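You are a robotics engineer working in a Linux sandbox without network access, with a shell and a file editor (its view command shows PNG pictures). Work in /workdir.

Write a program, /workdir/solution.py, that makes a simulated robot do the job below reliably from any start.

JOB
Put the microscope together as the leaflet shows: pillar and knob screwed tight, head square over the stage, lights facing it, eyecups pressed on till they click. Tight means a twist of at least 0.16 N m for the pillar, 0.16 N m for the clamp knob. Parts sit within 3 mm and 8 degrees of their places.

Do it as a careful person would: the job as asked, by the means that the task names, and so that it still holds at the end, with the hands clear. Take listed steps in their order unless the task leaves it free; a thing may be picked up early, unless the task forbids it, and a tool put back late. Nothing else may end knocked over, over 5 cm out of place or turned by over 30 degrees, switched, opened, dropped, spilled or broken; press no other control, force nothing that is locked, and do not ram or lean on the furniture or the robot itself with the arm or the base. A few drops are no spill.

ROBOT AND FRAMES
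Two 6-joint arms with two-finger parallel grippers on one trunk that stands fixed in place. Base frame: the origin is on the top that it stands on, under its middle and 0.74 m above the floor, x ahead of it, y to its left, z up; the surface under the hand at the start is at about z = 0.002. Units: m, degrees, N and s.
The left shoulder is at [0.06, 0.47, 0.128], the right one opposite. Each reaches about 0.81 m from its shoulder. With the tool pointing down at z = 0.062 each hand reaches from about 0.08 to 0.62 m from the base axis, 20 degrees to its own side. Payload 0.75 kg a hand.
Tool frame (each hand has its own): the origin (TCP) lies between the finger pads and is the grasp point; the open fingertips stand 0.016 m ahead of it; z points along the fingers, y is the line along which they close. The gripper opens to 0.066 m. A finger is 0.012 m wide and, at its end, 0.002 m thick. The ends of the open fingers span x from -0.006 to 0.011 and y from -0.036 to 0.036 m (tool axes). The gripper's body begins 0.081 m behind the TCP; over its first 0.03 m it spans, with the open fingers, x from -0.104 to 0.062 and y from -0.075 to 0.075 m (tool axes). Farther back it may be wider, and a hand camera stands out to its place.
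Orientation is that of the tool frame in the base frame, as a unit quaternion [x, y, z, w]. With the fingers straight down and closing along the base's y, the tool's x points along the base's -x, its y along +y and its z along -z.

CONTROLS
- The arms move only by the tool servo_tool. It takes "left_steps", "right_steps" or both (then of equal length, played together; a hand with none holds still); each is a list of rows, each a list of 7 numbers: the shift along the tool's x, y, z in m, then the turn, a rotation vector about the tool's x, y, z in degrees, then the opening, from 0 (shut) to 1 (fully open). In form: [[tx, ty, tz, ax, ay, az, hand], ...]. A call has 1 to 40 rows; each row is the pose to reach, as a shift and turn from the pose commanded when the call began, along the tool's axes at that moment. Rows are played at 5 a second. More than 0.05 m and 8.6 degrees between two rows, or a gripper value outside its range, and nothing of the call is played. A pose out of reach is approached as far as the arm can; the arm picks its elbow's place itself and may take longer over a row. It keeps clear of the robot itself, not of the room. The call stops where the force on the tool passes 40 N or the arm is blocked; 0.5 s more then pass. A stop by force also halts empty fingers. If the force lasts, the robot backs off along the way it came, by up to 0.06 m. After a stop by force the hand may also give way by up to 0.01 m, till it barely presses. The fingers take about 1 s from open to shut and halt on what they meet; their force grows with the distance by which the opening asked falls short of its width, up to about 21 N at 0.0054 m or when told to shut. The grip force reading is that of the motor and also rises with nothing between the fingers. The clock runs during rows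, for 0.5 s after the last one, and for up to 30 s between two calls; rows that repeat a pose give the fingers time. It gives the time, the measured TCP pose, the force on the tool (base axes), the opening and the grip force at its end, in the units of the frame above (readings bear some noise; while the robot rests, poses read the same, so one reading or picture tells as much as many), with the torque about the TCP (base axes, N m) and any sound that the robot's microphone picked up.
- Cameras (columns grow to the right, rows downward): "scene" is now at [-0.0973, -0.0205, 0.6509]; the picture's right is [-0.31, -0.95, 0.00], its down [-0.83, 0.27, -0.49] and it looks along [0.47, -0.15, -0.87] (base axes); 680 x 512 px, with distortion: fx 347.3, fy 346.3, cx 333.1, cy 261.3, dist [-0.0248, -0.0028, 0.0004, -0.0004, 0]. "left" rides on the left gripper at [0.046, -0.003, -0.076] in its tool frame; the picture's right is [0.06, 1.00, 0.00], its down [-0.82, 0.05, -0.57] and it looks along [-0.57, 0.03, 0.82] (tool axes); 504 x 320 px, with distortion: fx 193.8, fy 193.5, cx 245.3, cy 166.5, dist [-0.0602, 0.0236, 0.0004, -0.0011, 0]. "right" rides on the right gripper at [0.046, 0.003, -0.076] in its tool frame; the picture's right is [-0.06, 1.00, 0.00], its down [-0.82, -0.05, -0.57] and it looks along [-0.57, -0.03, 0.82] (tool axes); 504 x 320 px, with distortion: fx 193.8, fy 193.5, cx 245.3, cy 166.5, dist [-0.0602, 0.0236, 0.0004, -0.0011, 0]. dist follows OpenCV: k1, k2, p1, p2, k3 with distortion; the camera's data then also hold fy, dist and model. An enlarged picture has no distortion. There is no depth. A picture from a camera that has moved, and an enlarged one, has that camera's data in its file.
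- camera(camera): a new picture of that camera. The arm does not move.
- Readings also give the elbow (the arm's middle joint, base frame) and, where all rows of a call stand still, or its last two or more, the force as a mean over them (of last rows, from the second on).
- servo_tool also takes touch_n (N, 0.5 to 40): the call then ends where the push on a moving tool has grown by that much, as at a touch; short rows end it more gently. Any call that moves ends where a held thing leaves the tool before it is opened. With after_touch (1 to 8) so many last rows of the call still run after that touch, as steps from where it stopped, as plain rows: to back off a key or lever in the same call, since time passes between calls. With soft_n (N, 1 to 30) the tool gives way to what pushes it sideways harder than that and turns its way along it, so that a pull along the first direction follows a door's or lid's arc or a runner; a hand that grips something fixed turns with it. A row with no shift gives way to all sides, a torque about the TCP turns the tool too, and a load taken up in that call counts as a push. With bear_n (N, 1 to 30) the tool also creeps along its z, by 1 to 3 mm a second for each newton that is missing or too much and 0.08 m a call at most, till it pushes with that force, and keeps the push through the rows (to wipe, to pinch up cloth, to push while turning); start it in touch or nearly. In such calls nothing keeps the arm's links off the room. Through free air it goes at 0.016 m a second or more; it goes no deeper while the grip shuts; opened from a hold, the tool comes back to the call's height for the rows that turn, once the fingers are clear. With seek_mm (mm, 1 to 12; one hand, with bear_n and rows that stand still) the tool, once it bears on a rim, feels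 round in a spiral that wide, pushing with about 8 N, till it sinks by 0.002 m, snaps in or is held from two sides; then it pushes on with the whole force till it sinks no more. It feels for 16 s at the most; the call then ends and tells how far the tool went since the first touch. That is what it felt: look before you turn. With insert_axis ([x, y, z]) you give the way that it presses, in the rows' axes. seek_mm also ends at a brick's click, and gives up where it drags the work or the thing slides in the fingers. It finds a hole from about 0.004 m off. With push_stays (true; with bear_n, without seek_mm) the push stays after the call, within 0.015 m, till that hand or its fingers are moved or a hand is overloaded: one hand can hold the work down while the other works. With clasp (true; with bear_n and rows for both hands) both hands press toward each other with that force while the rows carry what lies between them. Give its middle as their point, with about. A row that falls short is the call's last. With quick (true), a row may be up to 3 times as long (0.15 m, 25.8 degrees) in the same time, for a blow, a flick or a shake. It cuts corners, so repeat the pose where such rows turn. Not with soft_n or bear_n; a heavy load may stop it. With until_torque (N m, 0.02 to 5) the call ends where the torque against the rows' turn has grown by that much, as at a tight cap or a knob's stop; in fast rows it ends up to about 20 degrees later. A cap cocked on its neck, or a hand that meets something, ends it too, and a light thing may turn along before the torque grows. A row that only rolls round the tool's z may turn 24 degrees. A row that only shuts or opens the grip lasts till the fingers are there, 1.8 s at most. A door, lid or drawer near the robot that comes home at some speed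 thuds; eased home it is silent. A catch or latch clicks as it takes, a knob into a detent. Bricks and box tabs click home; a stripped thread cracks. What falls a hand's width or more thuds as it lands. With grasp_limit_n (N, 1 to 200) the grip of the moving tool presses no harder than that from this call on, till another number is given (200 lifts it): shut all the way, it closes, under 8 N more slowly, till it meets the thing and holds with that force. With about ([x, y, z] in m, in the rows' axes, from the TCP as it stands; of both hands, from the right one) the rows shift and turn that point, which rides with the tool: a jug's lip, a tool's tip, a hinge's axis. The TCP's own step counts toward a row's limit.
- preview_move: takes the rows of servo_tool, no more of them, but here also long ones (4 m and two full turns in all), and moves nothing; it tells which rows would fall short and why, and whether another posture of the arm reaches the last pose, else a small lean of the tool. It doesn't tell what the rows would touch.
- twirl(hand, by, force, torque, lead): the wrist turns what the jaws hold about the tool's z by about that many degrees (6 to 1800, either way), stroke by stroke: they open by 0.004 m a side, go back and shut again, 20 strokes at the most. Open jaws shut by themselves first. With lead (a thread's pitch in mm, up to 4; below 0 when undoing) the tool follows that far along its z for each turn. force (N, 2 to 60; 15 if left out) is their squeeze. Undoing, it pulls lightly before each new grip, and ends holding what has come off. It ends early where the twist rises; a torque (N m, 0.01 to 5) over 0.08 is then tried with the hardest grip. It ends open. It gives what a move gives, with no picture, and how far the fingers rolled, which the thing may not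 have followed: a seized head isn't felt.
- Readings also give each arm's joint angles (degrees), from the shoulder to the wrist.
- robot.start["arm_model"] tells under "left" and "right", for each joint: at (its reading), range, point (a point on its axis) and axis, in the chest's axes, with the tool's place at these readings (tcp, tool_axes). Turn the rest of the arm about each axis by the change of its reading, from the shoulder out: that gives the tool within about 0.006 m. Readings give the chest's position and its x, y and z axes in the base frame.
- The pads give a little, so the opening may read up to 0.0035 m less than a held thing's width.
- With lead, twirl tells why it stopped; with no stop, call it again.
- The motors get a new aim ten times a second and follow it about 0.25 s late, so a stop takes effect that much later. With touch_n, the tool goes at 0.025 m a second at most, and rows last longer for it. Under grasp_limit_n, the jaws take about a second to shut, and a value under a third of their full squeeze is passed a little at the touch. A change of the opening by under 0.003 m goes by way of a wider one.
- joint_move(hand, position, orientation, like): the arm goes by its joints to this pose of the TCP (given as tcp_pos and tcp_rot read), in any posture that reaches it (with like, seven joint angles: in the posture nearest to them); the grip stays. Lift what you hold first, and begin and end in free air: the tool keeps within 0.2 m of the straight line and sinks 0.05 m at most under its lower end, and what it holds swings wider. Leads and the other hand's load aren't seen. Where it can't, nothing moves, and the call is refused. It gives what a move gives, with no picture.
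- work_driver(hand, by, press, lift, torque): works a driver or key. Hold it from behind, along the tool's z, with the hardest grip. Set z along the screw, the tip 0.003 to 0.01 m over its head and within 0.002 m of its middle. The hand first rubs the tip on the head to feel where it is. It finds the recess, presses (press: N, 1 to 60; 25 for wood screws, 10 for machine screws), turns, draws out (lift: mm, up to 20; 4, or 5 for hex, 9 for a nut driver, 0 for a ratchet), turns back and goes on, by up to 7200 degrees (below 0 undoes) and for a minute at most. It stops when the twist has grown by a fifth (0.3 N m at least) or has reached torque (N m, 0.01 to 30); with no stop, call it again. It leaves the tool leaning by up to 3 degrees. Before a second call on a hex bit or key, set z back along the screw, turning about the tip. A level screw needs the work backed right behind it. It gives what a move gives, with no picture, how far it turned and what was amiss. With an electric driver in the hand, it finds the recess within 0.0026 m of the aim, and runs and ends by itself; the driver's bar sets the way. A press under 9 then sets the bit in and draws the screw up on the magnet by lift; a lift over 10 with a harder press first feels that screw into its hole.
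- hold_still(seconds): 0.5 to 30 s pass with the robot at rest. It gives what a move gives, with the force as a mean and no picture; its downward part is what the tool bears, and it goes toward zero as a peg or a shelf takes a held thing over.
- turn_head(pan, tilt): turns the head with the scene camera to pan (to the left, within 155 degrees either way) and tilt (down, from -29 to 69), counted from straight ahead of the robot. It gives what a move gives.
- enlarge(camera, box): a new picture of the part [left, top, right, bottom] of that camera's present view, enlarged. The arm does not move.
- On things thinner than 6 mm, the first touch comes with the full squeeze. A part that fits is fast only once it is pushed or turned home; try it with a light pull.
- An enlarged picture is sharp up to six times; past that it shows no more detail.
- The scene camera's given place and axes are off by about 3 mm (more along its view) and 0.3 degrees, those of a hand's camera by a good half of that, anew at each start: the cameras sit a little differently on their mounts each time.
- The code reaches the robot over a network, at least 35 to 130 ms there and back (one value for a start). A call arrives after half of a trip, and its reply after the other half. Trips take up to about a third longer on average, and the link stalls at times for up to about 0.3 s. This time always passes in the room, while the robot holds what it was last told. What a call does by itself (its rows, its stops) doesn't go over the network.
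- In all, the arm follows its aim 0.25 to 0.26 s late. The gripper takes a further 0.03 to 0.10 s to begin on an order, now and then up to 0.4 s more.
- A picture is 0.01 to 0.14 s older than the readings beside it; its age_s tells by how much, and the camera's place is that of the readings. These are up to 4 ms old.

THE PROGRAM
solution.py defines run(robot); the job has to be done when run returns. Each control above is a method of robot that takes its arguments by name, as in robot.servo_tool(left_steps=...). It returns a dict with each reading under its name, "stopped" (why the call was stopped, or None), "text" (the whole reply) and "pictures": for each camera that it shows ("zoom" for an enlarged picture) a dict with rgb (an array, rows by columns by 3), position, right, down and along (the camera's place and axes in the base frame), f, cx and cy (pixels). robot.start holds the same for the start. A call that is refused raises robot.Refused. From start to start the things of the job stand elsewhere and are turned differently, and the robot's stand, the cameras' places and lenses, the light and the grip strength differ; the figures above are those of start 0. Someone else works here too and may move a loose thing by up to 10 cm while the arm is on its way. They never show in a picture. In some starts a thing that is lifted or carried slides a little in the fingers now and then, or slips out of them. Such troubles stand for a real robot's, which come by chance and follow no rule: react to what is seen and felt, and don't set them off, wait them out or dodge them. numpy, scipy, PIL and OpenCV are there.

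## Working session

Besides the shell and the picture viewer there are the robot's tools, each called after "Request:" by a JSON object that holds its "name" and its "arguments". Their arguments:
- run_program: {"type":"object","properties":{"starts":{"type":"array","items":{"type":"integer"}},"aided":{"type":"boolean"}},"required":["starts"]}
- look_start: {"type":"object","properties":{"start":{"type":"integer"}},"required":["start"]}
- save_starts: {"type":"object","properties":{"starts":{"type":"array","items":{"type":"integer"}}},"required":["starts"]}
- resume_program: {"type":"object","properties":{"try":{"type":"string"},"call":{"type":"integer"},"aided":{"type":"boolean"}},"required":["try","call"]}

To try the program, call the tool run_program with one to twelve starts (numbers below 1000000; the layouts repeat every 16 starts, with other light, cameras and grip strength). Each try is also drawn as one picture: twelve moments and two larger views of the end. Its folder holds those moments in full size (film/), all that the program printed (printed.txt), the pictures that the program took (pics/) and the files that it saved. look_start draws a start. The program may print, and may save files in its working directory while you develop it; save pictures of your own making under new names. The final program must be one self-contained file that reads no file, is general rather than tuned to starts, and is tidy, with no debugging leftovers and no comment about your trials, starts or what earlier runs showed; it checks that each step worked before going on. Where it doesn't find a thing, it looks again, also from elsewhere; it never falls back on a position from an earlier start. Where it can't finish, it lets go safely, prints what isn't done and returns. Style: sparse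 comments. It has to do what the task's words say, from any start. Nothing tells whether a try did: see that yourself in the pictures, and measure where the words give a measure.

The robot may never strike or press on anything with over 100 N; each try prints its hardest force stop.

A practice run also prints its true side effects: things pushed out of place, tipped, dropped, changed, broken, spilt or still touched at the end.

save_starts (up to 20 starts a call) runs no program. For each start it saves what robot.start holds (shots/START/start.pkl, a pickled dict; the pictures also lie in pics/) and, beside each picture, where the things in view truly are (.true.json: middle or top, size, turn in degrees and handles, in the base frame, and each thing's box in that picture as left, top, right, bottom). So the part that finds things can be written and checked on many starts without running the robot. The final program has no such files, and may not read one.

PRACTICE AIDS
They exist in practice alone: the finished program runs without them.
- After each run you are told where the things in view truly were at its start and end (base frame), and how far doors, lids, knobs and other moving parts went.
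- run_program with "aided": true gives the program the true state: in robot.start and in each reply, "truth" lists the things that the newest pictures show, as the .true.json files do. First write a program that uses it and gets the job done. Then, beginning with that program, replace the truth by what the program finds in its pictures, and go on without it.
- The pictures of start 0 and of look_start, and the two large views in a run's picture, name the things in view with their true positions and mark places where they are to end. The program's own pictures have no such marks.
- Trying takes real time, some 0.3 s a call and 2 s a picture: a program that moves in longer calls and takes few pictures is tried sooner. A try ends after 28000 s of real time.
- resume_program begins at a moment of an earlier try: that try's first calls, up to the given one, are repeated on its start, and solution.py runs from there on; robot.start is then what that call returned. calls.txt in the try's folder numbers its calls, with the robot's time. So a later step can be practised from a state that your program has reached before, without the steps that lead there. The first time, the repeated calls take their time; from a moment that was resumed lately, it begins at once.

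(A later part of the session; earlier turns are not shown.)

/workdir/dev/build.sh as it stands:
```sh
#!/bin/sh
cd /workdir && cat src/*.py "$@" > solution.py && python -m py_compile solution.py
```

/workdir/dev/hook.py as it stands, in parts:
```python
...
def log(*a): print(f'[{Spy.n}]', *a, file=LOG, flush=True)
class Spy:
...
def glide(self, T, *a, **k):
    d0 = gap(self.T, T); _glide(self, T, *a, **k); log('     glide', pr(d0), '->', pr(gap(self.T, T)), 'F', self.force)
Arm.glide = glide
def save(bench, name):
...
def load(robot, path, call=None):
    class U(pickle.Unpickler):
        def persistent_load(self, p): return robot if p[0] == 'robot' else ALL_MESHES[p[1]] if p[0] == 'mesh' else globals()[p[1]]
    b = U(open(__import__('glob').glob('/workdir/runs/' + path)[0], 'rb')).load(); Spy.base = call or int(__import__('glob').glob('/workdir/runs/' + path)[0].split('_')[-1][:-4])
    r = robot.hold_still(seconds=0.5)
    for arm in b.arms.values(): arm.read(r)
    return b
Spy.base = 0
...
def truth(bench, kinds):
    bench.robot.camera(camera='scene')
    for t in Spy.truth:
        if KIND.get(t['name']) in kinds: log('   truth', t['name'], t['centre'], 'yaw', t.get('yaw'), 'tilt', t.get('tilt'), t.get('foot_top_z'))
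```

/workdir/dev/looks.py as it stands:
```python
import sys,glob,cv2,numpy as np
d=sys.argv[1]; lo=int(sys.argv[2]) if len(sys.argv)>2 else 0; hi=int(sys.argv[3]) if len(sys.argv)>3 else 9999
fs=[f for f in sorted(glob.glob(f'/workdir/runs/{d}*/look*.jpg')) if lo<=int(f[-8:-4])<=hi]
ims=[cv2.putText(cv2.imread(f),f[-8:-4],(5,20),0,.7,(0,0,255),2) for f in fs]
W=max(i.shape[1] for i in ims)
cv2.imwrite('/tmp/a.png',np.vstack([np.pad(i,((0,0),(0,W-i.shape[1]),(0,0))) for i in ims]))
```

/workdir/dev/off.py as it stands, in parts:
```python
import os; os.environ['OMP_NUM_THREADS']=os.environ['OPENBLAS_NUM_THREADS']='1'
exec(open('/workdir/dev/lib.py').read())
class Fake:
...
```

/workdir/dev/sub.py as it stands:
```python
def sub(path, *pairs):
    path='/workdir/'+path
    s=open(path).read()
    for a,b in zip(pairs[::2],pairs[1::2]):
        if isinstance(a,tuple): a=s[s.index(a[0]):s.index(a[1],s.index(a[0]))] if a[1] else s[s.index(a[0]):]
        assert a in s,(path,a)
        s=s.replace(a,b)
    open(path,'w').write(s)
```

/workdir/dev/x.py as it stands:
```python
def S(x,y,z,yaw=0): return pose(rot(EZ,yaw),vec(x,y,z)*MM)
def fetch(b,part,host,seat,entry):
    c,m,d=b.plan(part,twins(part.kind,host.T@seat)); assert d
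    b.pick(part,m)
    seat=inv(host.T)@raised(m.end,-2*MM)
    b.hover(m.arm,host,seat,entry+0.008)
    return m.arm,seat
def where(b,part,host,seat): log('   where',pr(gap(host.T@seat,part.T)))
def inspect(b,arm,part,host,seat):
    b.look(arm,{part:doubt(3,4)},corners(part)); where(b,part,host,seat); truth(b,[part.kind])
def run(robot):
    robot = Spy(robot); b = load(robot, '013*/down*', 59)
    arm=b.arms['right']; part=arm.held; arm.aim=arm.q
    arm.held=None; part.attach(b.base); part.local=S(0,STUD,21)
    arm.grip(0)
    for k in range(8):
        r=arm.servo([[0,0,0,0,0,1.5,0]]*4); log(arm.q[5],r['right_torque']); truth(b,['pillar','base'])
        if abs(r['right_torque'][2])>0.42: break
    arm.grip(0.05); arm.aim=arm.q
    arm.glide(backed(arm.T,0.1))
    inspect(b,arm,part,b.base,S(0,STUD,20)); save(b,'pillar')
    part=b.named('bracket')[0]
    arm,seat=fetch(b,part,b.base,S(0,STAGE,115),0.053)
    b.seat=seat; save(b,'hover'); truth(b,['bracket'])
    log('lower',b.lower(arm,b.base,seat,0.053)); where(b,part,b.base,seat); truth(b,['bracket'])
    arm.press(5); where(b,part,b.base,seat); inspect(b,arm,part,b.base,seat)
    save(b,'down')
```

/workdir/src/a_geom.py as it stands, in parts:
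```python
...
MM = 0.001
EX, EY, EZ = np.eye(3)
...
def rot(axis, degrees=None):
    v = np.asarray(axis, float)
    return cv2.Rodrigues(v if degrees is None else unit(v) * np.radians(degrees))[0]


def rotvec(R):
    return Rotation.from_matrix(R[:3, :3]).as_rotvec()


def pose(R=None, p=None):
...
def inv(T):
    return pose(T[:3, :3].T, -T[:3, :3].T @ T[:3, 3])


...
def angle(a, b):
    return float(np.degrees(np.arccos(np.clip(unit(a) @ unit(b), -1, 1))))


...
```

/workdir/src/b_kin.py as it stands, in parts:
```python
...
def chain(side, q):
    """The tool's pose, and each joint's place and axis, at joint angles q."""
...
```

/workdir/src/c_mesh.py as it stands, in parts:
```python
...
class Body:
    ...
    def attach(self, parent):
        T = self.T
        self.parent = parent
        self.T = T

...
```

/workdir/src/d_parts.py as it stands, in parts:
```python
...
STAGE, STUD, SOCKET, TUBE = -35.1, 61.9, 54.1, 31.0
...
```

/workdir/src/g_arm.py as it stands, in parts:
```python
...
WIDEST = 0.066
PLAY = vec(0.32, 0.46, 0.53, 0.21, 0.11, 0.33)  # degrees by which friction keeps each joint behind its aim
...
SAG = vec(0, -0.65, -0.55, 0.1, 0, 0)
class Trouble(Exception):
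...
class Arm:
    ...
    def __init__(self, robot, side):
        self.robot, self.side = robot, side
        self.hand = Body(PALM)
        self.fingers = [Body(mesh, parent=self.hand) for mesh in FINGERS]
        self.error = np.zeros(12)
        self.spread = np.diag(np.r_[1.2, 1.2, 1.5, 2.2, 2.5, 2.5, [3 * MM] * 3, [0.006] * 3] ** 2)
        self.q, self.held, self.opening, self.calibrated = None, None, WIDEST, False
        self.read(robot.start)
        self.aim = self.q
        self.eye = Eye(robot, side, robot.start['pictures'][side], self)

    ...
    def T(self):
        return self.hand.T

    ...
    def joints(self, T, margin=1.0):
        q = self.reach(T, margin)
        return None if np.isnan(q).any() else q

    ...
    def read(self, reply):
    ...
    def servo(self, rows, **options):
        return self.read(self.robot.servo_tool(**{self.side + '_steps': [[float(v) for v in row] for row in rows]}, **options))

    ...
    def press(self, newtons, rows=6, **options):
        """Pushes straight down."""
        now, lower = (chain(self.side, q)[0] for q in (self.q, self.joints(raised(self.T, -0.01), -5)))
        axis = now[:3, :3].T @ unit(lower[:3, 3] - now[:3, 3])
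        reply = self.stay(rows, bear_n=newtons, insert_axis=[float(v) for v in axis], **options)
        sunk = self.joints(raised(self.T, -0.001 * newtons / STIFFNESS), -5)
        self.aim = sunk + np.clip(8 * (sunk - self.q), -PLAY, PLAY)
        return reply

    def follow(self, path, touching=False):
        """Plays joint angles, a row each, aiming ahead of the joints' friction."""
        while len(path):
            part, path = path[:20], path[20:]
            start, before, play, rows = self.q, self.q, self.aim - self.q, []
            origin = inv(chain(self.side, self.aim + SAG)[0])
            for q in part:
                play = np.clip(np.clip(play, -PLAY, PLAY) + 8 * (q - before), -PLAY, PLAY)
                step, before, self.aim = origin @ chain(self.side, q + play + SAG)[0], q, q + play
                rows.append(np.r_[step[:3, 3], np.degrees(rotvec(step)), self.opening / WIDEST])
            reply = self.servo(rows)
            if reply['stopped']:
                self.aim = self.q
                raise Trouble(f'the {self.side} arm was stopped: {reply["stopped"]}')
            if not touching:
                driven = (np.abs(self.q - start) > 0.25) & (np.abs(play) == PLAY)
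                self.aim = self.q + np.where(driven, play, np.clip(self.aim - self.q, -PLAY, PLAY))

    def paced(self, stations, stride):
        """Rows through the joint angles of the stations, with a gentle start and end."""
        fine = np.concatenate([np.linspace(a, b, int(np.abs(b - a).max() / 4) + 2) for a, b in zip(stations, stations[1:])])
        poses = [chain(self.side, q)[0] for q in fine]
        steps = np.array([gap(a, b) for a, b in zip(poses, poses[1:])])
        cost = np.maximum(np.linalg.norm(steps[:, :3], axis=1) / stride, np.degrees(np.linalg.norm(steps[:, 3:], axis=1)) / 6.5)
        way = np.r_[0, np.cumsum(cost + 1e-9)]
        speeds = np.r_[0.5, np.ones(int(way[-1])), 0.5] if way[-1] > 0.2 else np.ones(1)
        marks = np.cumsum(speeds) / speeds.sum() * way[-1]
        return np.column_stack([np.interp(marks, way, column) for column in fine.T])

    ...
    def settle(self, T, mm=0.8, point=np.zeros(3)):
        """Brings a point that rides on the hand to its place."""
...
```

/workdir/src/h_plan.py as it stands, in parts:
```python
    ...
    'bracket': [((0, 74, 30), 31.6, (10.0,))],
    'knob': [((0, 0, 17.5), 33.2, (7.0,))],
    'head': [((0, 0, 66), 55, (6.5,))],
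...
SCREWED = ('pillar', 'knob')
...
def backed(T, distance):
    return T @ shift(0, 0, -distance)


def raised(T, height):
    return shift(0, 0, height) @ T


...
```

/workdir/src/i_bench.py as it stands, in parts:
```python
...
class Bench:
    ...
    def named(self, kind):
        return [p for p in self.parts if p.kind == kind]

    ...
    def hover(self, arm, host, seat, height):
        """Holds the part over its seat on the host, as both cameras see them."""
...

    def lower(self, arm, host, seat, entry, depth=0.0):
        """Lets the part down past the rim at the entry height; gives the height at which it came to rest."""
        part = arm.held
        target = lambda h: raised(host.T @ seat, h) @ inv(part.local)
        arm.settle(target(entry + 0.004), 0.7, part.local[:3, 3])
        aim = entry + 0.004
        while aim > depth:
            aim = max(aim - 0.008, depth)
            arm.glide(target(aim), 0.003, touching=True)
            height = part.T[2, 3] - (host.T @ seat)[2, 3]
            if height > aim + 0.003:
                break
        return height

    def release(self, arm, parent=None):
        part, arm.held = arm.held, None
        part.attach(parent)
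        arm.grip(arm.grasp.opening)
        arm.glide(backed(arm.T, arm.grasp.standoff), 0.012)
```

View /tmp/a.png

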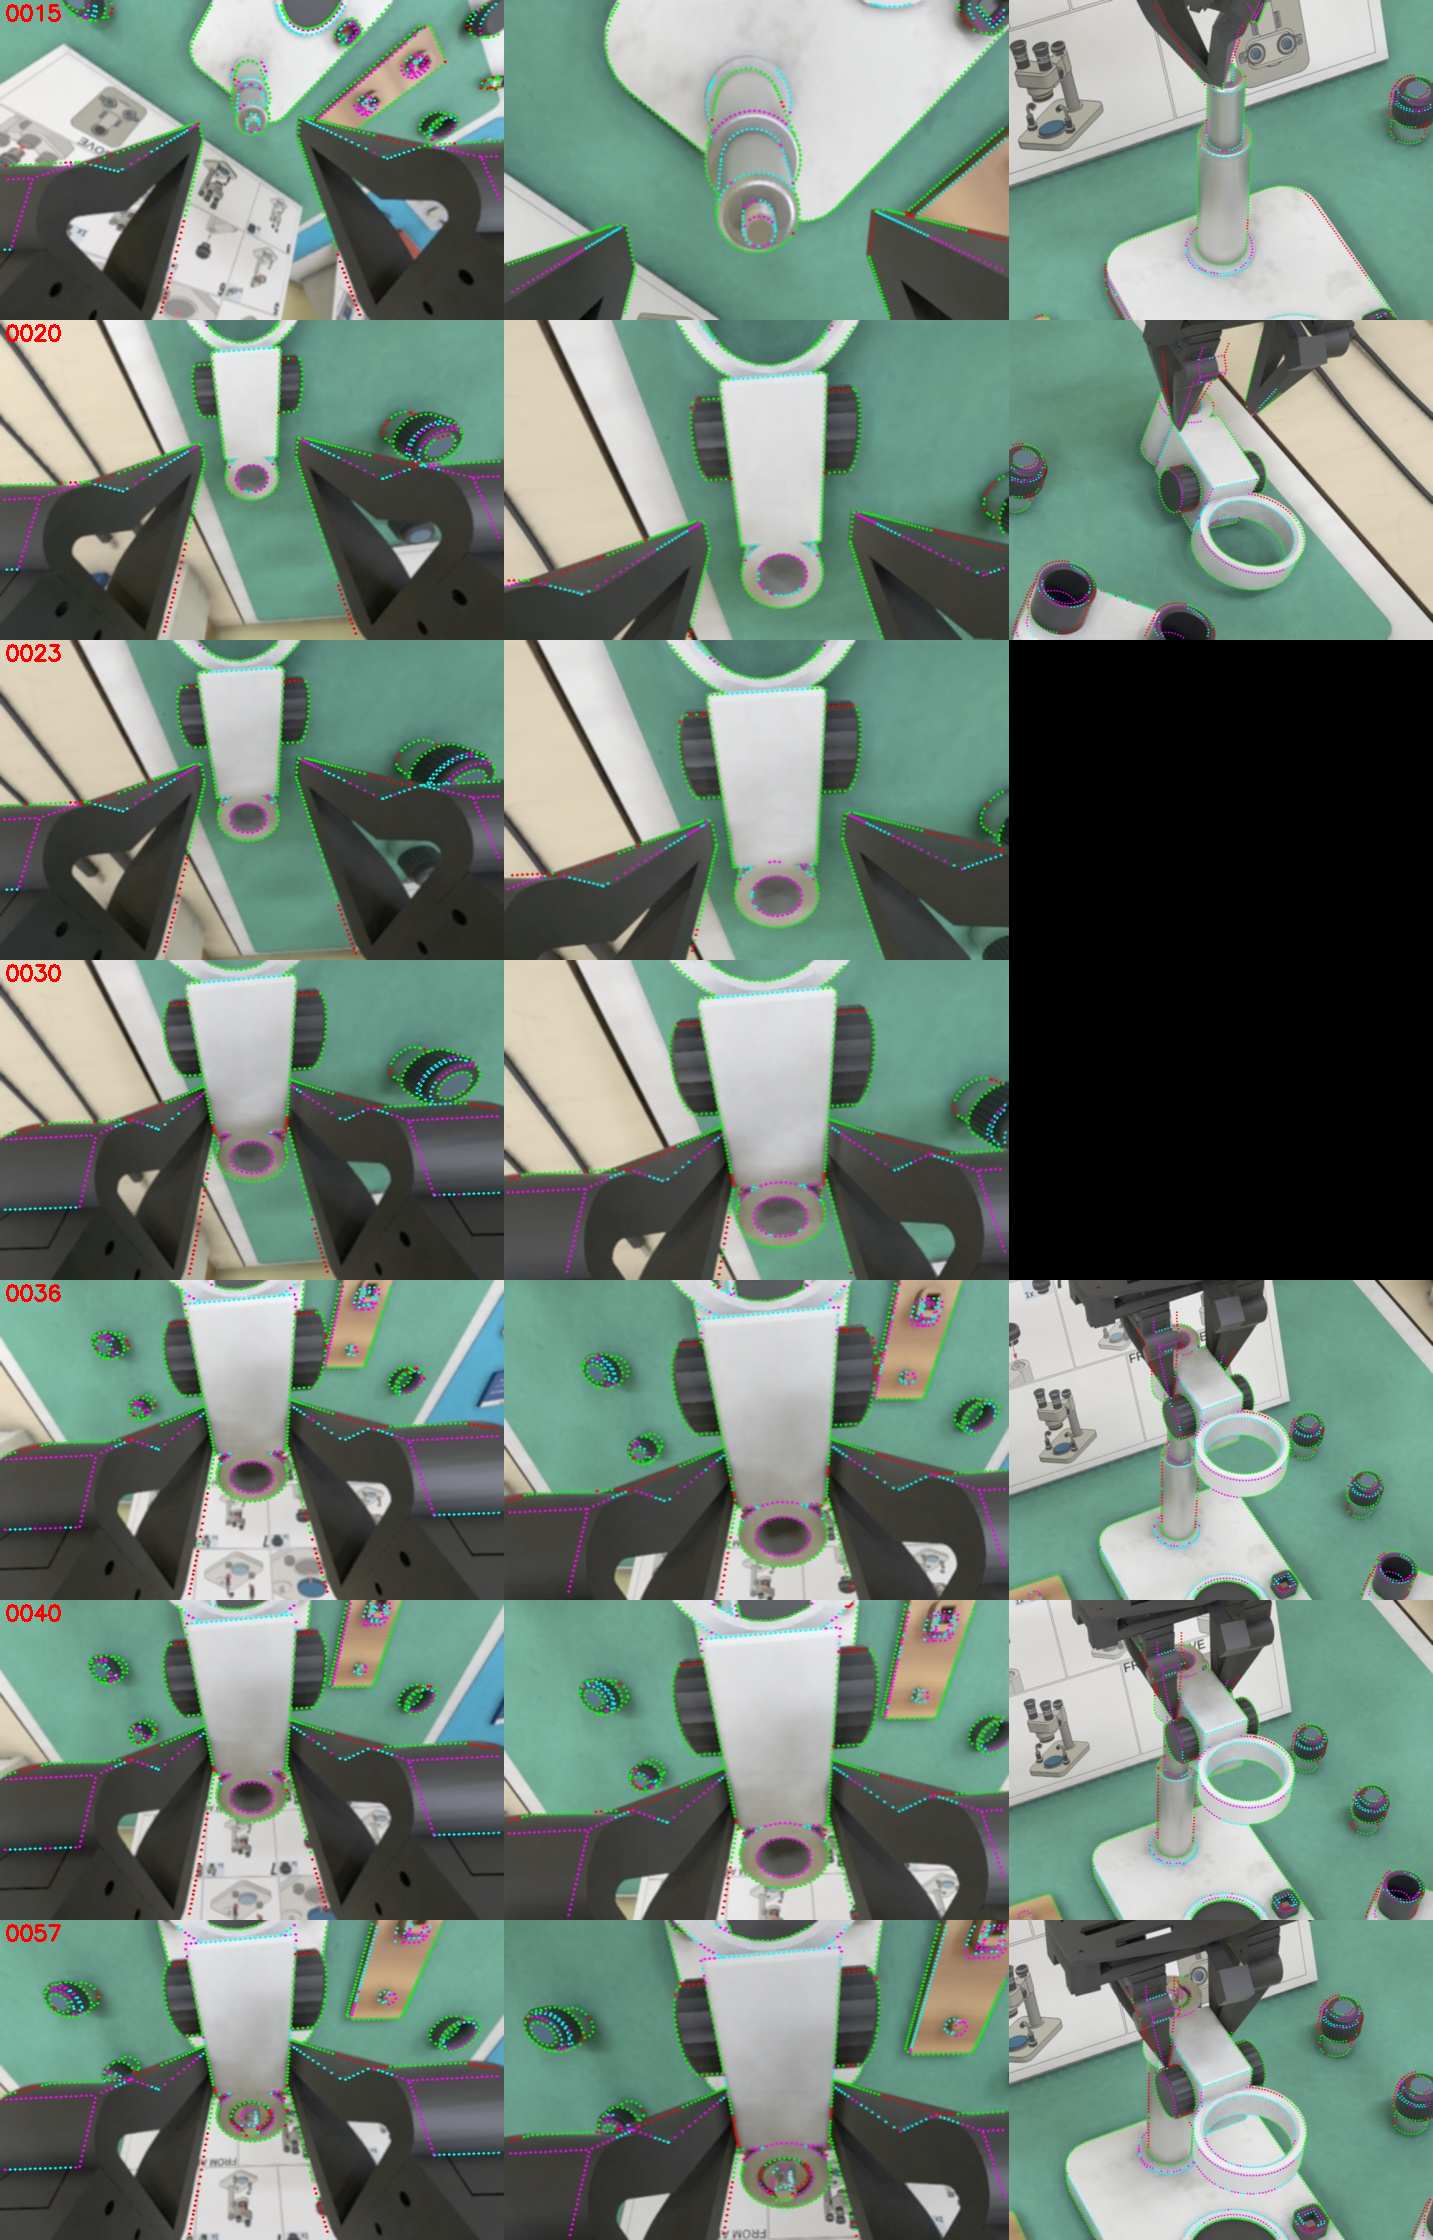

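```bash
cd /workdir; cat > /tmp/p.py <<'E'
import sys; sys.path.insert(0,'/workdir/dev')
from sub import sub
sub('src/g_arm.py',
"        self.aim = self.q\n        self.eye","        self.aim, self.play = self.q, PLAY\n        self.eye",
('    def follow','    def paced'), '''    def follow(self, path, touching=False):
        """Plays joint angles, a row each, aiming ahead of the joints' friction."""
        while len(path):
            part, path = path[:20], path[20:]
            start, before, rows, play = self.q, self.q, [], self.play
            lead = old_lead = np.clip(self.aim - self.q, -play, play)
            origin = inv(chain(self.side, self.aim + SAG)[0])
            for q in part:
                lead = np.clip(lead + 8 * (q - before), -play, play)
                step, before, self.aim = origin @ chain(self.side, q + lead + SAG)[0], q, q + lead
                rows.append(np.r_[step[:3, 3], np.degrees(rotvec(step)), self.opening / WIDEST])
            reply = self.servo(rows)
            if reply['stopped']:
                self.aim = self.q
                raise Trouble(f'the {self.side} arm was stopped: {reply["stopped"]}')
            if not touching:
                if np.abs(before - start).max() < 2:
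                    beyond = np.clip((self.q - before) * np.sign(lead), -0.2, 0.2) * (np.abs(lead - old_lead) > 1.5 * play)
                    self.play = np.clip(play - 0.2 * beyond, 0.4 * PLAY, 1.4 * PLAY)
                driven = (np.abs(self.q - start) > 0.25) & (np.abs(lead) == play)
                self.aim = self.q + np.where(driven, np.sign(lead) * self.play, np.clip(self.aim - self.q, -self.play, self.play))

''', 'np.clip(8 * (sunk - self.q), -PLAY, PLAY)','np.clip(8 * (sunk - self.q), -self.play, self.play)')
sub('src/i_bench.py',('    def lower(','    def release'), '''    def lower(self, arm, host, seat, entry, newtons=5):
        """Lets the part down past the rim at the entry height; gives the height at which it came to rest."""
        part = arm.held
        target = lambda h: raised(host.T @ seat, h) @ inv(part.local)
        arm.settle(target(entry + 0.004), 0.9, part.local[:3, 3])
        arm.glide(target(entry - 0.004), 0.003, touching=True)
        heights = [np.inf, part.T[2, 3] - (host.T @ seat)[2, 3]]
        while heights[-1] < heights[-2] - 1.5 * MM and heights[-1] > -0.006:
            arm.press(newtons)
            heights.append(part.T[2, 3] - (host.T @ seat)[2, 3])
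        return heights[-1]

''')
sub('dev/hook.py',"    for arm in b.arms.values(): arm.read(r)\n","    for arm in b.arms.values(): arm.read(r); arm.play = getattr(arm, 'play', PLAY)\n",
"'F', self.force)","'F', self.force, 'play', np.round(self.play * 100).astype(int))")
sub('dev/x.py',('def run',None),'''def run(robot):
    robot = Spy(robot); b = load(robot, '014*/down*')
    arm=b.arms['right']; bracket=part=arm.held
    b.release(arm,b.base); inspect(b,arm,part,b.base,b.seat)
    part=b.named('knob')[0]
    arm,seat=fetch(b,part,b.base,S(0,STUD,159.5),0.010)
    b.seat=seat; save(b,'hover'); truth(b,['knob'])
    log('lower',b.lower(arm,b.base,seat,0.010)); where(b,part,b.base,seat); truth(b,['knob'])
    save(b,'down')
    for k in range(4):
        r=arm.read(robot.twirl(hand='right',by=720,force=20,torque=0.25,lead=1.25)); log(arm.q,arm.T[:3,3]*1000); truth(b,['knob','base','bracket','pillar'])
        if r['stopped'] and r['fingers rolled']<40: break
    arm.aim=arm.q; arm.opening=WIDEST; arm.held=None; part.attach(b.base); part.local=seat
    arm.glide(backed(arm.T,0.04)); inspect(b,arm,part,b.base,seat); inspect(b,arm,bracket,b.base,S(0,STAGE,115)); save(b,'knob')
''')
E
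python /tmp/p.py; dev/build.sh dev/hook.py dev/x.py; tail -1 runs/014_start12/calls.txt; ls runs/014_start12/*.pkl
```

```text
117 302.5 s camera
runs/014_start12/down_117.pkl
runs/014_start12/hover_99.pkl
runs/014_start12/pillar_75.pkl
```

Request:
{"name": "resume_program", "arguments": {"try": "014_start12", "call": 117, "aided": true}}

```text
start 12: the program ran to its end; ended at 408 s after 52 calls; force stops 0; side effects: none; picture: runs/015_start12/film.png
truly, at the start (base frame, m): microscope base middle [0.307, -0.237, 0.019], turned -86.0 degrees; gooseneck light middle [0.154, 0.028, 0.01], turned 48.0 degrees; gooseneck light middle [0.128, -0.177, 0.012], turned 105.0 degrees; stage plate middle [0.108, -0.18, 0.004], turned 108.0 degrees; focus bracket middle [0.284, -0.518, 0.025], turned -98.0 degrees; microscope head middle [0.187, -0.367, 0.054], turned 41.0 degrees; eyepiece middle [0.426, -0.396, 0.022], turned 134.0 degrees; eyepiece middle [0.34, -0.41, 0.022], turned -58.0 degrees; pillar middle [0.426, -0.108, 0.076], turned -140.0 degrees; clamp knob middle [0.158, -0.082, 0.013], turned -100.0 degrees; eyecup middle [0.235, 0.014, 0.012], turned 20.0 degrees; eyecup middle [0.387, -0.001, 0.012], turned -23.0 degrees; keypad middle [0.258, 0.49, 0.015], turned -87.0 degrees; leaflet middle [0.581, 0.37, 0.135], turned -90.0 degrees; display middle [0.258, 0.57, 0.015], turned -94.0 degrees; front shell middle [0.402, 0.62, 0.006], turned -4.0 degrees
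truly, at the end (base frame, m): microscope base middle [0.308, -0.238, 0.019], turned -87.0 degrees; gooseneck light middle [0.154, 0.028, 0.01], turned 48.0 degrees; gooseneck light middle [0.128, -0.177, 0.012], turned 105.0 degrees; stage plate middle [0.108, -0.18, 0.004], turned 108.0 degrees; focus bracket middle [0.319, -0.211, 0.141], turned -115.0 degrees; microscope head middle [0.187, -0.367, 0.054], turned 41.0 degrees; eyepiece middle [0.426, -0.396, 0.022], turned 134.0 degrees; eyepiece middle [0.34, -0.41, 0.022], turned -58.0 degrees; pillar middle [0.37, -0.235, 0.098], turned -142.0 degrees; clamp knob middle [0.37, -0.235, 0.183], turned 42.0 degrees; eyecup middle [0.235, 0.014, 0.012], turned 20.0 degrees; eyecup middle [0.387, -0.001, 0.012], turned -23.0 degrees; leaflet middle [0.578, -0.198, 0.135], turned -88.0 degrees; peg rack middle [0.285, -0.095, 0.013], turned -90.0 degrees; display middle [0.258, 0.57, 0.015], turned -94.0 degrees; ribbed parts mat middle [0.258, 0.57, 0.008], turned -90.0 degrees
```

```bash
cd /workdir; cat runs/015_start12/log.txt | cut -c1-260; python dev/looks.py 015
```

```text
[1]    hold_still {'seconds': 0.5} t 303.6 F [1.3, -0.24, 10.92] Tq [-0.14, -0.01, -0.05] w 0.0317 | 
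[2] grip 0.048 -> 0.0476 cpu 0.0
[3]      glide [-0.4 -0.2 40. ] [0. 0. 0.] -> [ 1.5 -2.6  0.5] [ 0.1 -0.4 -0.3] F [-0.3 -1.  -3.9] play [32 46 53 21 11 33]
[6] look r hand [-0.3 -0.2  0.4] [-0.1 -0.1  0. ] | bracket q=0.92 [-0.6 -0.1 -0.3] [ 0.4 -0.3 -0.5] cpu 0.9
[6]    where [ 0.6  1.  -0.1] [ 0.2 -0.9 -0.7]
[7]    truth focus bracket [0.314, -0.237, 0.141] yaw -88.0 tilt 1 [0.117, 0.165]
[7] plan knob at [149.7 -79.4  12.4] cost 0.60 direct True right lean 0.0 q [ 75.7  19.5 103.9  -1.3  58.8  38.9] -> [37.7  7.2 88.4 -2.2 86.2  0.8] end [ 362.6 -231.6  163.5] cpu 1.5
[9]      glide [ 5.  -2.4 -1.1] [-0.  -0.1 -0.7] -> [-2.7  0.8  2. ] [-0.1  0.1  0.3] F [ 0.5  5.2 -0.9] play [28 48 53 19 11 33]
[10]      glide [-2.7  0.8  2. ] [-0.1  0.1  0.3] -> [1.2 0.2 0.1] [-0.1  0.1  0.2] F [-0.3  0.3 -2.4] play [24 48 57 21 15 33]
[13] look r hand [-1.6  1.3  1.3] [0.5 0.2 0.1] | knob q=0.95 [-0.8 -0.4 -0.2] [-0.1  0.6 -7.9] cpu 0.6
[14]      glide [  2.3  -1.6 -23.4] [-0.6  0.5 -7.8] -> [ 0.2  0.2 -1.3] [ 0.2  0.  -0.2] F [-0.1  0.7  2.3] play [24 48 57 21 15 33]
[16] look r hand [-0.7  0.1 -0.4] [ 0.1  0.1 -0. ] | knob q=0.95 [ 0.1 -0.1 -0.2] [-0.1  0.   2.6] cpu 0.5
[17]      glide [  0.8  -0.  -13.1] [ 0.  -0.1  2.4] -> [-1.3  0.1 -0.8] [-0.4  0.2  0.1] F [0.1 0.9 1.4] play [24 48 57 21 15 33]
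[18]      glide [-1.3  0.1 -1.8] [-0.4  0.2  0.1] -> [ 0.   0.1 -0.5] [ 0.2 -0.3  0.2] F [-0.8 -4.6 -0.6] play [24 48 53 17 11 33]
[19]      glide [-0.1  0.1 -5.5] [ 0.2 -0.3  0.2] -> [-1.   0.7  1.7] [-0.   0.2 -0. ] F [0.4 1.  2. ] play [24 48 53 17 11 33]
[20] grip 0.000 -> 0.0325 cpu 0.0
[21]      glide [ 0.  0. 30.] [0. 0. 0.] -> [-0.2  0.1  1.3] [ 0.1  0.2 -0.1] F [ 1.6 -1.4 -3.1] play [24 48 53 17 11 33]
[23] look r hand [-0.2 -0.2  0.2] [-0.1 -0.  -0. ] | knob q=0.88 [-1.8 -1.2  1. ] [ 3.8 -2.2 -0.4] cpu 0.4
[25]      glide [-1.2 -0.4  1.8] [-0.4 -0.  -0.1] -> [-0.5  0.4 -0.8] [ 0.1 -0.1 -0.2] F [-0.2 -0.3 -3.3] play [26 48 53 16 11 37]
[28] look r hand [ 1. -3. -2.] [-0.  -0.2 -0.2] | knob q=0.88 [-0.8 -0.6 -1.4] [ 1.3 -8.  -0.6] | base q=0.63 [0.7 0.3 0. ] [ 0.  -0.   0.2] cpu 0.9
[29]      glide [  1.3   5.4 -12.1] [-3.1  7.5  0.1] -> [ 0.9 -0.8 -1.9] [ 0.1  0.3 -0.1] F [-5.2 -3.9 -3.4] play [26 48 53 16 11 37]
[30]      glide [ 0.9 -0.8 -1.9] [ 0.1  0.3 -0.1] -> [-0.8  0.2 -0.1] [-0.2  0.4  0.3] F [0.2 0.2 2.1] play [26 48 49 16  7 40]
[33] look r hand [-0.1  0.1 -0.3] [ 0.1 -0.  -0. ] | knob q=0.88 [-0.2 -0.2  0. ] [ 0.8 -0.4 -0.7] | base q=0.64 [ 0.2  0.1 -0. ] [ 0. -0.  0.] cpu 0.9
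[33] saved hover
[34]    truth clamp knob [0.37, -0.233, 0.193] yaw -95.0 tilt 0 [0.182, 0.205]
[35]      glide [-0.4  0.1 -3.7] [-0.   1.1 -0.4] -> [1.5 0.4 0.4] [ 0.3 -0.3 -0.1] F [-0.8 -0.4  0.3] play [26 48 49 16  4 39]
[36]      glide [1.5 0.4 0.4] [ 0.3 -0.3 -0.1] -> [ 0.1 -0.2 -0.7] [-0.  -0.3  0.1] F [-5.6 -3.5 -3.9] play [26 48 49 16  8 39]
[37]      glide [ 0.1 -0.2 -8.7] [-0.  -0.3  0.1] -> [ 0.   1.5 -1.2] [0.1 0.3 0.1] F [6.2 4.  6.5] play [26 48 49 16  8 39]
[38]    servo_tool {'bear_n': 5, 'insert_axis': [-0.2, -0.06, 0.98]} t 338.8 F [5.14, 2.99, 6.93] Tq [0.0, 0.15, -0.06] w 0.0325 | 
[38] lower 0.007169051001144372
[38]    where [ 0.1 -1.5  7.2] [ 0.  -0.5 -0.1]
[39]    truth clamp knob [0.369, -0.235, 0.183] yaw -96.0 tilt 0 [0.172, 0.195]
[39] saved down
[40]    twirl {'hand': 'right', 'by': 720, 'force': 20, 'torque': 0.25, 'lead': 1.25} t 394.6 F [1.04, 0.43, 0.45] Tq [0.0, 0.07, 0.02] w 0.066 | fingers rolled: 197.0 / strokes: 4 / stopped: the twist at the wrist rose to the torque asked for
[40] [34.6 14.7 80.8  3.8 96.8 46.4] [ 365.  -232.3  179.6]
[41]    truth microscope base [0.308, -0.238, 0.019] yaw -87.0 tilt 0 [0.002, 0.035]
[41]    truth focus bracket [0.322, -0.207, 0.141] yaw -120.0 tilt 1 [0.117, 0.165]
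[41]    truth pillar [0.37, -0.235, 0.098] yaw -142.0 tilt 0 [0.024, 0.172]
[41]    truth clamp knob [0.37, -0.235, 0.183] yaw 43.0 tilt 0 [0.171, 0.194]
[42]    twirl {'hand': 'right', 'by': 720, 'force': 20, 'torque': 0.25, 'lead': 1.25} t 403.9 F [0.96, 0.6, 3.09] Tq [0.13, -0.03, -0.06] w 0.0318 | fingers rolled: 0.0 / strokes: 0 / stopped: the jaws are shut, and hold nothing
[42] [34.4 14.6 81.   4.4 96.8 46.1] [ 363.8 -231.8  179.6]
[43]    truth microscope base [0.308, -0.238, 0.019] yaw -87.0 tilt 0 [0.002, 0.035]
[43]    truth focus bracket [0.319, -0.212, 0.141] yaw -115.0 tilt 1 [0.118, 0.165]
[43]    truth pillar [0.37, -0.235, 0.098] yaw -142.0 tilt 0 [0.024, 0.172]
[43]    truth clamp knob [0.37, -0.234, 0.183] yaw 42.0 tilt 0 [0.171, 0.194]
[44]      glide [ 8.5 -0.  39.1] [0. 0. 0.] -> [-0.1  0.1  1.3] [ 0.1  0.  -0.3] F [-5.9 -2.8 -2.8] play [26 48 49 16  8 39]
[47] look r hand [0.6 0.5 0.1] [-0.1  0.1  0. ] | knob q=0.97 [1.7 0.6 5.4] [ 0.5 -0.6  0.3] cpu 1.0
[47]    where [ 0.7 -1.7  5.4] [-0.6 -0.6  0.3]
[48]    truth clamp knob [0.37, -0.235, 0.183] yaw 42.0 tilt 0 [0.171, 0.194]
[51] look r hand [0.1 0.2 0.8] [-0.1 -0.  -0.1] | bracket q=0.10 [-2.1  1.3 -0.5] [-3.3  2.5 -1.8] cpu 1.0
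[51]    where [ 1.8  3.2 -0.5] [ 2.4  2.6 -2.5]
[52]    truth focus bracket [0.319, -0.211, 0.141] yaw -115.0 tilt 1 [0.117, 0.165]
[52] saved knob
```

```bash
cd /workdir; python dev/looks.py 015 14 47
```

```text
(no output)
```

View /tmp/a.png

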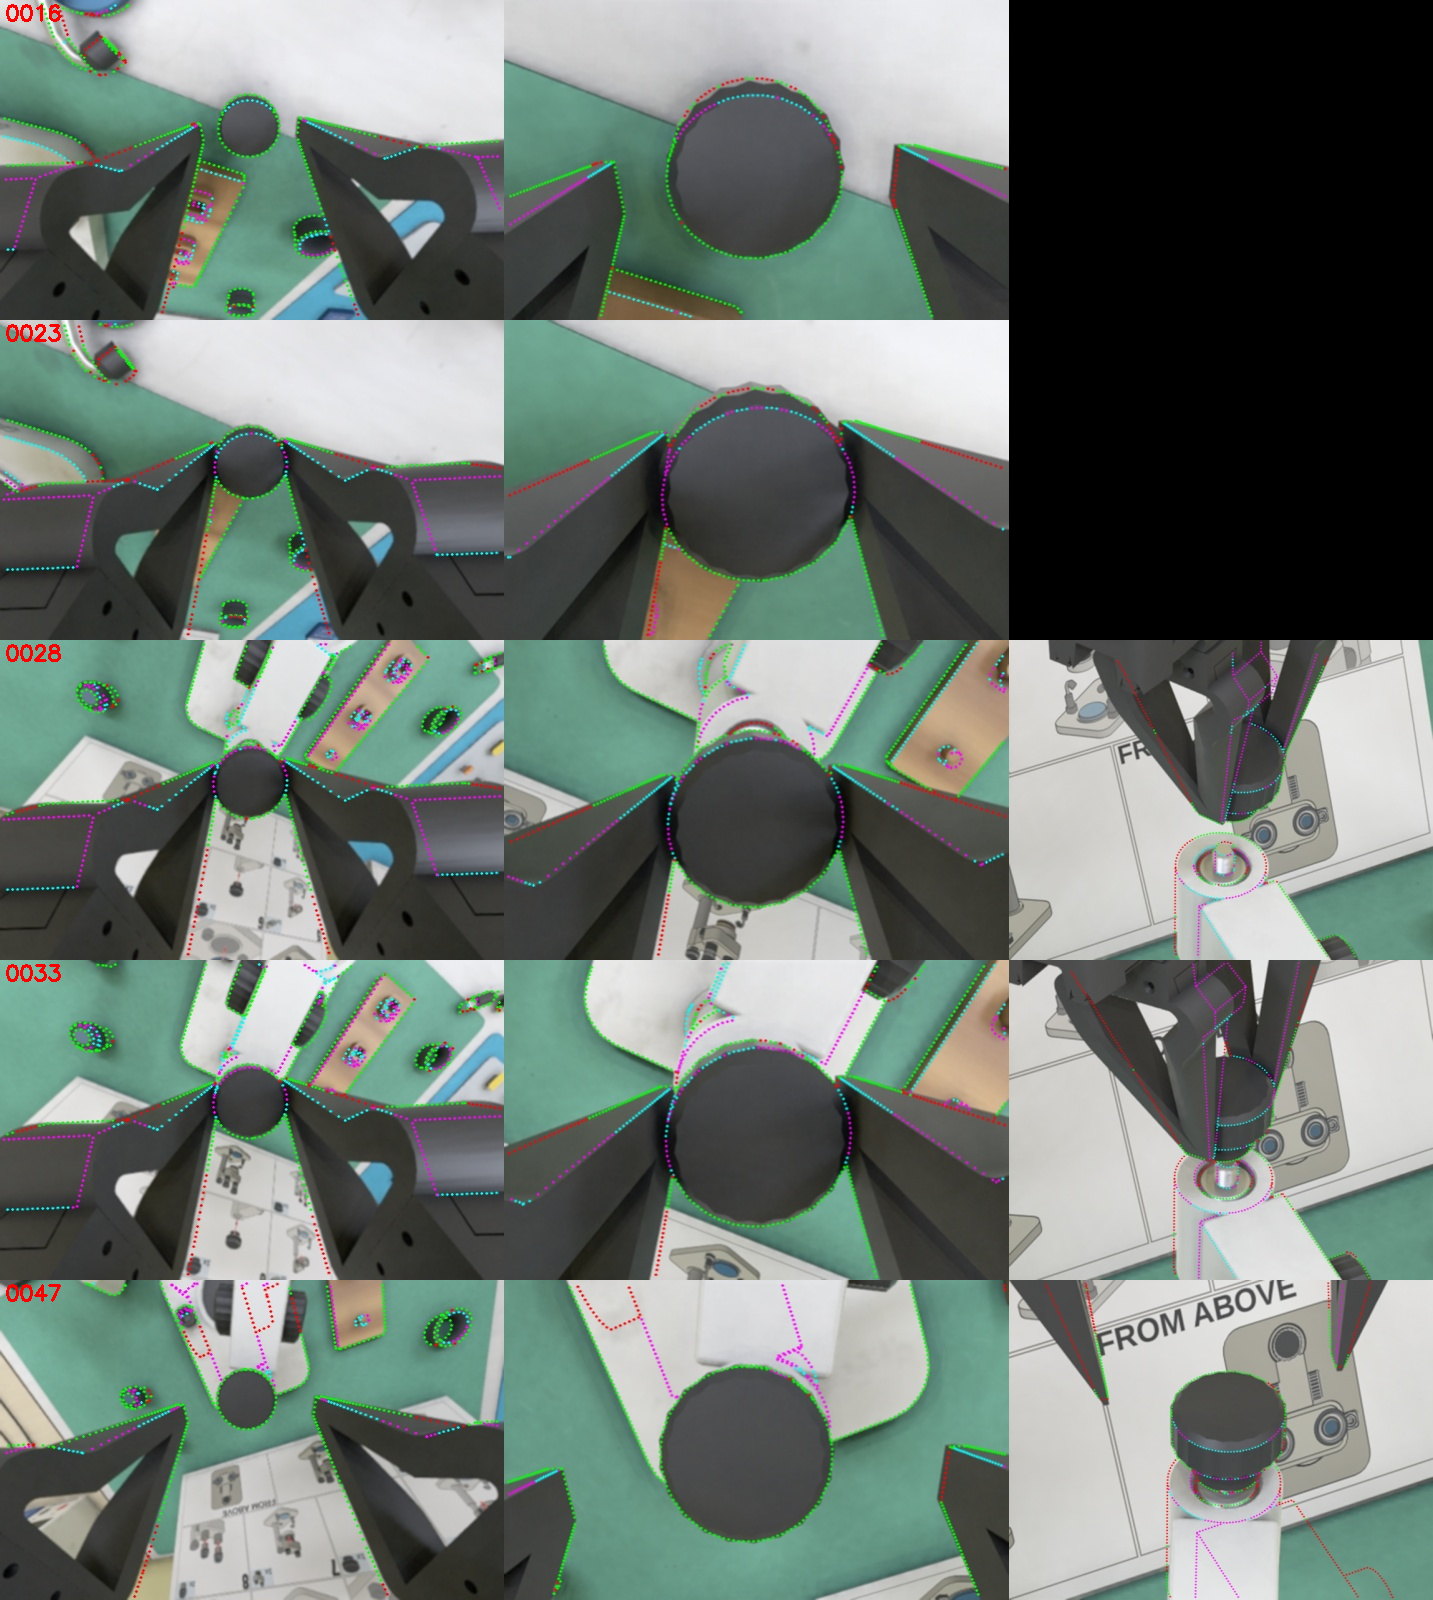

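```bash
cd /workdir; cat > /tmp/p.py <<'E'
import sys; sys.path.insert(0,'/workdir/dev')
from sub import sub
sub('src/h_plan.py',"33.2, (7.0,)","33.2, (10.0,)")
sub('src/g_arm.py','    def follow(','''    def roll(self, degrees, **options):
        steps = np.linspace(0, degrees, int(abs(degrees) / 12) + 2)[1:]
        reply = self.servo([[0, 0, 0, 0, 0, a, self.opening / WIDEST] for a in steps], **options)
        self.aim = np.r_[self.aim[:5], self.q[5]]
        return reply

    def follow(''')
sub('dev/x.py',"    b.hover(","""    if part.kind in SCREWED:
        q=m.arm.joints(host.T@seat@inv(part.local)); seat=seat@pose(rot(EZ,q[5]+140))
    b.hover(""",
('def run',None),'''def run(robot):
    robot = Spy(robot); b = load(robot, '014*/down*')
    arm=b.arms['right']; bracket=part=arm.held
    b.release(arm,b.base); inspect(b,arm,part,b.base,b.seat)
    part=b.named('knob')[0]
    arm,seat=fetch(b,part,b.base,S(0,STUD,159.5),0.010)
    b.seat=seat; save(b,'hover'); truth(b,['knob']); log('tool', angle(arm.T[:3,2],-EZ), arm.q)
    log('lower',b.lower(arm,b.base,seat,0.010,3)); where(b,part,b.base,seat); truth(b,['knob'])
    save(b,'down')
    arm.roll(280,until_torque=0.12); where(b,part,b.base,seat); truth(b,['knob']); log(arm.q,arm.T[:3,3]*1000)
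    T=arm.T; arm.glide(raised(T,0.005),0.003,touching=True); arm.glide(T,0.003,touching=True)
    for k in range(8):
        r=arm.read(robot.twirl(hand='right',by=420,force=15,torque=0.25,lead=1.25)); log(arm.q,arm.T[:3,3]*1000); truth(b,['knob','bracket'])
        if r['stopped'] and r['fingers rolled']<40: break
    arm.aim=arm.q; arm.opening=WIDEST; arm.held=None; part.attach(b.base); part.local=seat
    arm.glide(backed(arm.T,0.04)); inspect(b,arm,part,b.base,seat); inspect(b,arm,bracket,b.base,S(0,STAGE,115)); save(b,'knob')
''')
E
python /tmp/p.py; dev/build.sh dev/hook.py dev/x.py
```

```text
(no output)
```

Request:
{"name": "resume_program", "arguments": {"try": "014_start12", "call": 117, "aided": true}}

```text
start 12: the program ran to its end; ended at 485 s after 63 calls; force stops 0; side effects: none; picture: runs/016_start12/film.png
truly, at the start (base frame, m): microscope base middle [0.307, -0.237, 0.019], turned -86.0 degrees; gooseneck light middle [0.154, 0.028, 0.01], turned 48.0 degrees; gooseneck light middle [0.128, -0.177, 0.012], turned 105.0 degrees; stage plate middle [0.108, -0.18, 0.004], turned 108.0 degrees; focus bracket middle [0.284, -0.518, 0.025], turned -98.0 degrees; microscope head middle [0.187, -0.367, 0.054], turned 41.0 degrees; eyepiece middle [0.426, -0.396, 0.022], turned 134.0 degrees; eyepiece middle [0.34, -0.41, 0.022], turned -58.0 degrees; pillar middle [0.426, -0.108, 0.076], turned -140.0 degrees; clamp knob middle [0.158, -0.082, 0.013], turned -100.0 degrees; eyecup middle [0.235, 0.014, 0.012], turned 20.0 degrees; eyecup middle [0.387, -0.001, 0.012], turned -23.0 degrees; keypad middle [0.258, 0.49, 0.015], turned -87.0 degrees; leaflet middle [0.581, 0.37, 0.135], turned -90.0 degrees; display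 middle [0.258, 0.57, 0.015], turned -94.0 degrees; front shell middle [0.402, 0.62, 0.006], turned -4.0 degrees
truly, at the end (base frame, m): microscope base middle [0.308, -0.238, 0.019], turned -87.0 degrees; gooseneck light middle [0.154, 0.028, 0.01], turned 48.0 degrees; gooseneck light middle [0.128, -0.177, 0.012], turned 105.0 degrees; stage plate middle [0.108, -0.18, 0.004], turned 108.0 degrees; focus bracket middle [0.319, -0.259, 0.141], turned -65.0 degrees; microscope head middle [0.187, -0.367, 0.054], turned 41.0 degrees; eyepiece middle [0.426, -0.396, 0.022], turned 134.0 degrees; eyepiece middle [0.34, -0.41, 0.022], turned -58.0 degrees; pillar middle [0.369, -0.235, 0.098], turned -142.0 degrees; clamp knob middle [0.369, -0.235, 0.181], turned -62.0 degrees; eyecup middle [0.235, 0.014, 0.012], turned 20.0 degrees; eyecup middle [0.387, -0.001, 0.012], turned -23.0 degrees; leaflet middle [0.578, -0.198, 0.135], turned -88.0 degrees; peg rack middle [0.285, -0.095, 0.013], turned -90.0 degrees; display middle [0.258, 0.57, 0.015], turned -94.0 degrees; ribbed parts mat middle [0.258, 0.57, 0.008], turned -90.0 degrees
```

```bash
cd /workdir; cat runs/016_start12/log.txt | cut -c1-260 | tail -n +15; python dev/looks.py 016
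```

```text
[19]      glide [ 1.3  0.1 -0.3] [ 0.1 -0.2  0.4] -> [-0.3  0.7 -0.2] [ 0.1  0.2 -0. ] F [-0.9 -0.2  2.2] play [25 46 53 15 13 34]
[20]      glide [-0.4  0.7 -5.2] [ 0.1  0.2 -0. ] -> [-0.3 -0.1 -0.3] [ 0.1 -0.1 -0.3] F [0.  0.9 1.9] play [25 46 53 15 13 34]
[21] grip 0.000 -> 0.0324 cpu 0.0
[22]      glide [ 0.  0. 30.] [0. 0. 0.] -> [-0.2  0.8  3.2] [0.5 0.  0.1] F [ 0.3  0.5 -3.3] play [25 46 53 15 13 34]
[24] look r hand [0.1 0.2 0.2] [ 0.  0. -0.] | knob q=0.91 [-2.1 -0.5  0.9] [ 1.  -2.3 -0. ] cpu 0.4
[29] look r hand [ 2.4 -2.8 -1.8] [-0.5  0.2 -0.1] | knob q=0.85 [-0.4  0.1 -1.4] [-0.1 -6.9 -0.7] | base q=0.73 [0.5 0.6 0. ] [ 0.   0.  -0.1] cpu 1.4
[30]      glide [ -4.    4.  -12.3] [-0.4 -7.1 -0.4] -> [-0.3 -0.4  1.2] [ 0.  -0.3 -0.3] F [4.  3.3 1.5] play [25 46 53 15 13 34]
[33] look r hand [ 0.1 -1.7  0.1] [-0.1 -0.1  0. ] | knob q=0.86 [ 1.  -1.4  0.7] [5.7 6.6 0.8] | base q=0.70 [ 0.1 -0.1  0. ] [0. 0. 0.] cpu 1.2
[34]      glide [1.3 1.9 1.9] [-4.7  7.  -0.5] -> [ 1.   0.2 -1.3] [-0.2  0.4 -0. ] F [-4.6 -3.5 -3. ] play [25 46 53 15 13 34]
[37] look r hand [ 0.1 -1.5 -0.1] [-0.1 -0.2 -0. ] | knob q=0.81 [ 0.5  0.2 -0.4] [-0.6  1.4 -0.4] | base q=0.72 [ 0.1 -0.1  0. ] [ 0. -0.  0.] cpu 1.2
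[37] saved hover
[38]    truth clamp knob [0.369, -0.234, 0.196] yaw 52.0 tilt 9 [0.181, 0.21]
[38] tool 7.35637942469218 [  41.5    7.8   85.3   -9.5   91.1 -135. ]
[39]      glide [ 1.   1.5 -5.5] [ 0.7  1.8 -0.5] -> [-1.2 -0.8 -1.6] [ 0.1 -0.2 -0.2] F [-5.2 -4.4 -3.8] play [25 46 53 15 13 34]
[40]      glide [-1.2 -0.8 -1.6] [ 0.1 -0.2 -0.2] -> [-0.4 -0.   2.1] [ 0.1 -0.1  0.2] F [3.7 4.1 1. ] play [25 50 50 14  9 30]
[41]      glide [-0.4 -0.   2.1] [ 0.1 -0.1  0.2] -> [0.5 0.9 0.5] [ 0.1 -0.2  0.1] F [ 0.2 -0.8 -3.3] play [25 50 53 14  7 31]
[42]      glide [ 0.5  0.9 -7.5] [ 0.1 -0.2  0.1] -> [ 0.1 -0.6 -2.9] [-0.1  0.5 -0. ] F [1.2 0.6 9.3] play [25 50 53 14  7 31]
[43]    servo_tool {'bear_n': 3, 'insert_axis': [-0.04, -0.16, 0.99]} t 346.6 F [0.23, -0.34, 5.38] Tq [0.08, -0.02, 0.03] w 0.0324 | 
[43] lower 0.009033080525318038
[43]    where [0.  0.6 9. ] [ 0.1 -0.5  0. ]
[44]    truth clamp knob [0.369, -0.234, 0.185] yaw 52.0 tilt 9 [0.17, 0.2]
[44] saved down
[45]    servo_tool {'until_torque': 0.12} t 355.3 F [4.7, -0.5, -3.2] Tq [0.15, 0.59, 0.06] w 0.0303 | 
[45]    where [-0.6 -2.9  2.4] [-1.4  9.1 79.7]
[46]    truth clamp knob [0.369, -0.235, 0.183] yaw 132.0 tilt 0 [0.171, 0.194]
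[46] [ 40.7   9.3  86.5  -8.   89.6 144.6] [ 364.3 -231.4  186.4]
[47]      glide [0. 0. 5.] [0. 0. 0.] -> [0.1 0.  4.7] [ 0.1 -0.2  0.2] F [ -2.8  -4.2 -16.9] play [25 50 53 14  7 31]
[48]      glide [ 0.1  0.  -0.3] [ 0.1 -0.2  0.2] -> [-0.1  0.   0. ] [ 0.2 -0.1  0.1] F [4.4 1.6 0.9] play [25 50 53 14  7 31]
[49]    twirl {'hand': 'right', 'by': 420, 'force': 15, 'torque': 0.25, 'lead': 1.25} t 422.1 F [0.92, 0.66, 0.76] Tq [0.02, -0.07, -0.05] w 0.0656 | fingers rolled: 283.0 / strokes: 4 / stopped: the twist at the wrist rose to the torque asked for
[49] [ 40.2   9.3  87.2  -7.6  88.7 134. ] [ 365.7 -233.1  182.5]
[50]    truth focus bracket [0.316, -0.221, 0.141] yaw -105.0 tilt 1 [0.117, 0.165]
[50]    truth clamp knob [0.369, -0.235, 0.181] yaw 159.0 tilt 0 [0.17, 0.193]
[51]    twirl {'hand': 'right', 'by': 420, 'force': 15, 'torque': 0.25, 'lead': 1.25} t 477.6 F [2.99, 2.52, 0.63] Tq [0.31, 0.06, -0.01] w 0.0313 | fingers rolled: 221.0 / strokes: 3 / stopped: the grip shut on nothing
[51] [39.4  9.8 86.8 -5.3 88.6 -6.9] [ 365.5 -229.5  181.1]
[52]    truth focus bracket [0.319, -0.259, 0.141] yaw -65.0 tilt 1 [0.118, 0.165]
[52]    truth clamp knob [0.369, -0.235, 0.181] yaw -61.0 tilt 0 [0.169, 0.192]
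[53]    twirl {'hand': 'right', 'by': 420, 'force': 15, 'torque': 0.25, 'lead': 1.25} t 479.8 F [1.25, 0.44, -2.22] Tq [0.25, 0.11, -0.04] w 0.0313 | fingers rolled: 0.0 / strokes: 0 / stopped: the jaws are shut, and hold nothing
[53] [39.3  9.7 86.8 -5.2 88.7 -6.8] [ 365.2 -229.8  181.2]
[54]    truth focus bracket [0.319, -0.259, 0.141] yaw -65.0 tilt 1 [0.118, 0.165]
[54]    truth clamp knob [0.369, -0.235, 0.181] yaw -62.0 tilt 0 [0.169, 0.192]
[55]      glide [ 0.8  3.  39.9] [0. 0. 0.] -> [-0.2  0.8  0.8] [ 0.  -0.4 -0.6] F [-4.8 -5.2 -3.1] play [25 50 53 14  7 31]
[58] look r hand [-2.  -2.4 -0.7] [ 0.3 -0.3 -0.1] | knob q=0.98 [1.  0.8 3.6] [1.  1.7 0.8] cpu 1.4
[58]    where [ 0.8 -1.   3.6] [ 1.7 -0.9  0.8]
[59]    truth clamp knob [0.369, -0.235, 0.181] yaw -62.0 tilt 0 [0.169, 0.192]
[62] look r hand [0.1 0.5 0.6] [-0.1  0.  -0.1] | bracket q=0.18 [ 1.4  0.7 -2.5] [0.5 0.9 0.5] cpu 1.3
[62]    where [ 1.4 -0.4 -2.5] [ 1.2 -1.3 -0.2]
[63]    truth focus bracket [0.319, -0.259, 0.141] yaw -65.0 tilt 1 [0.117, 0.165]
[63] saved knob
```

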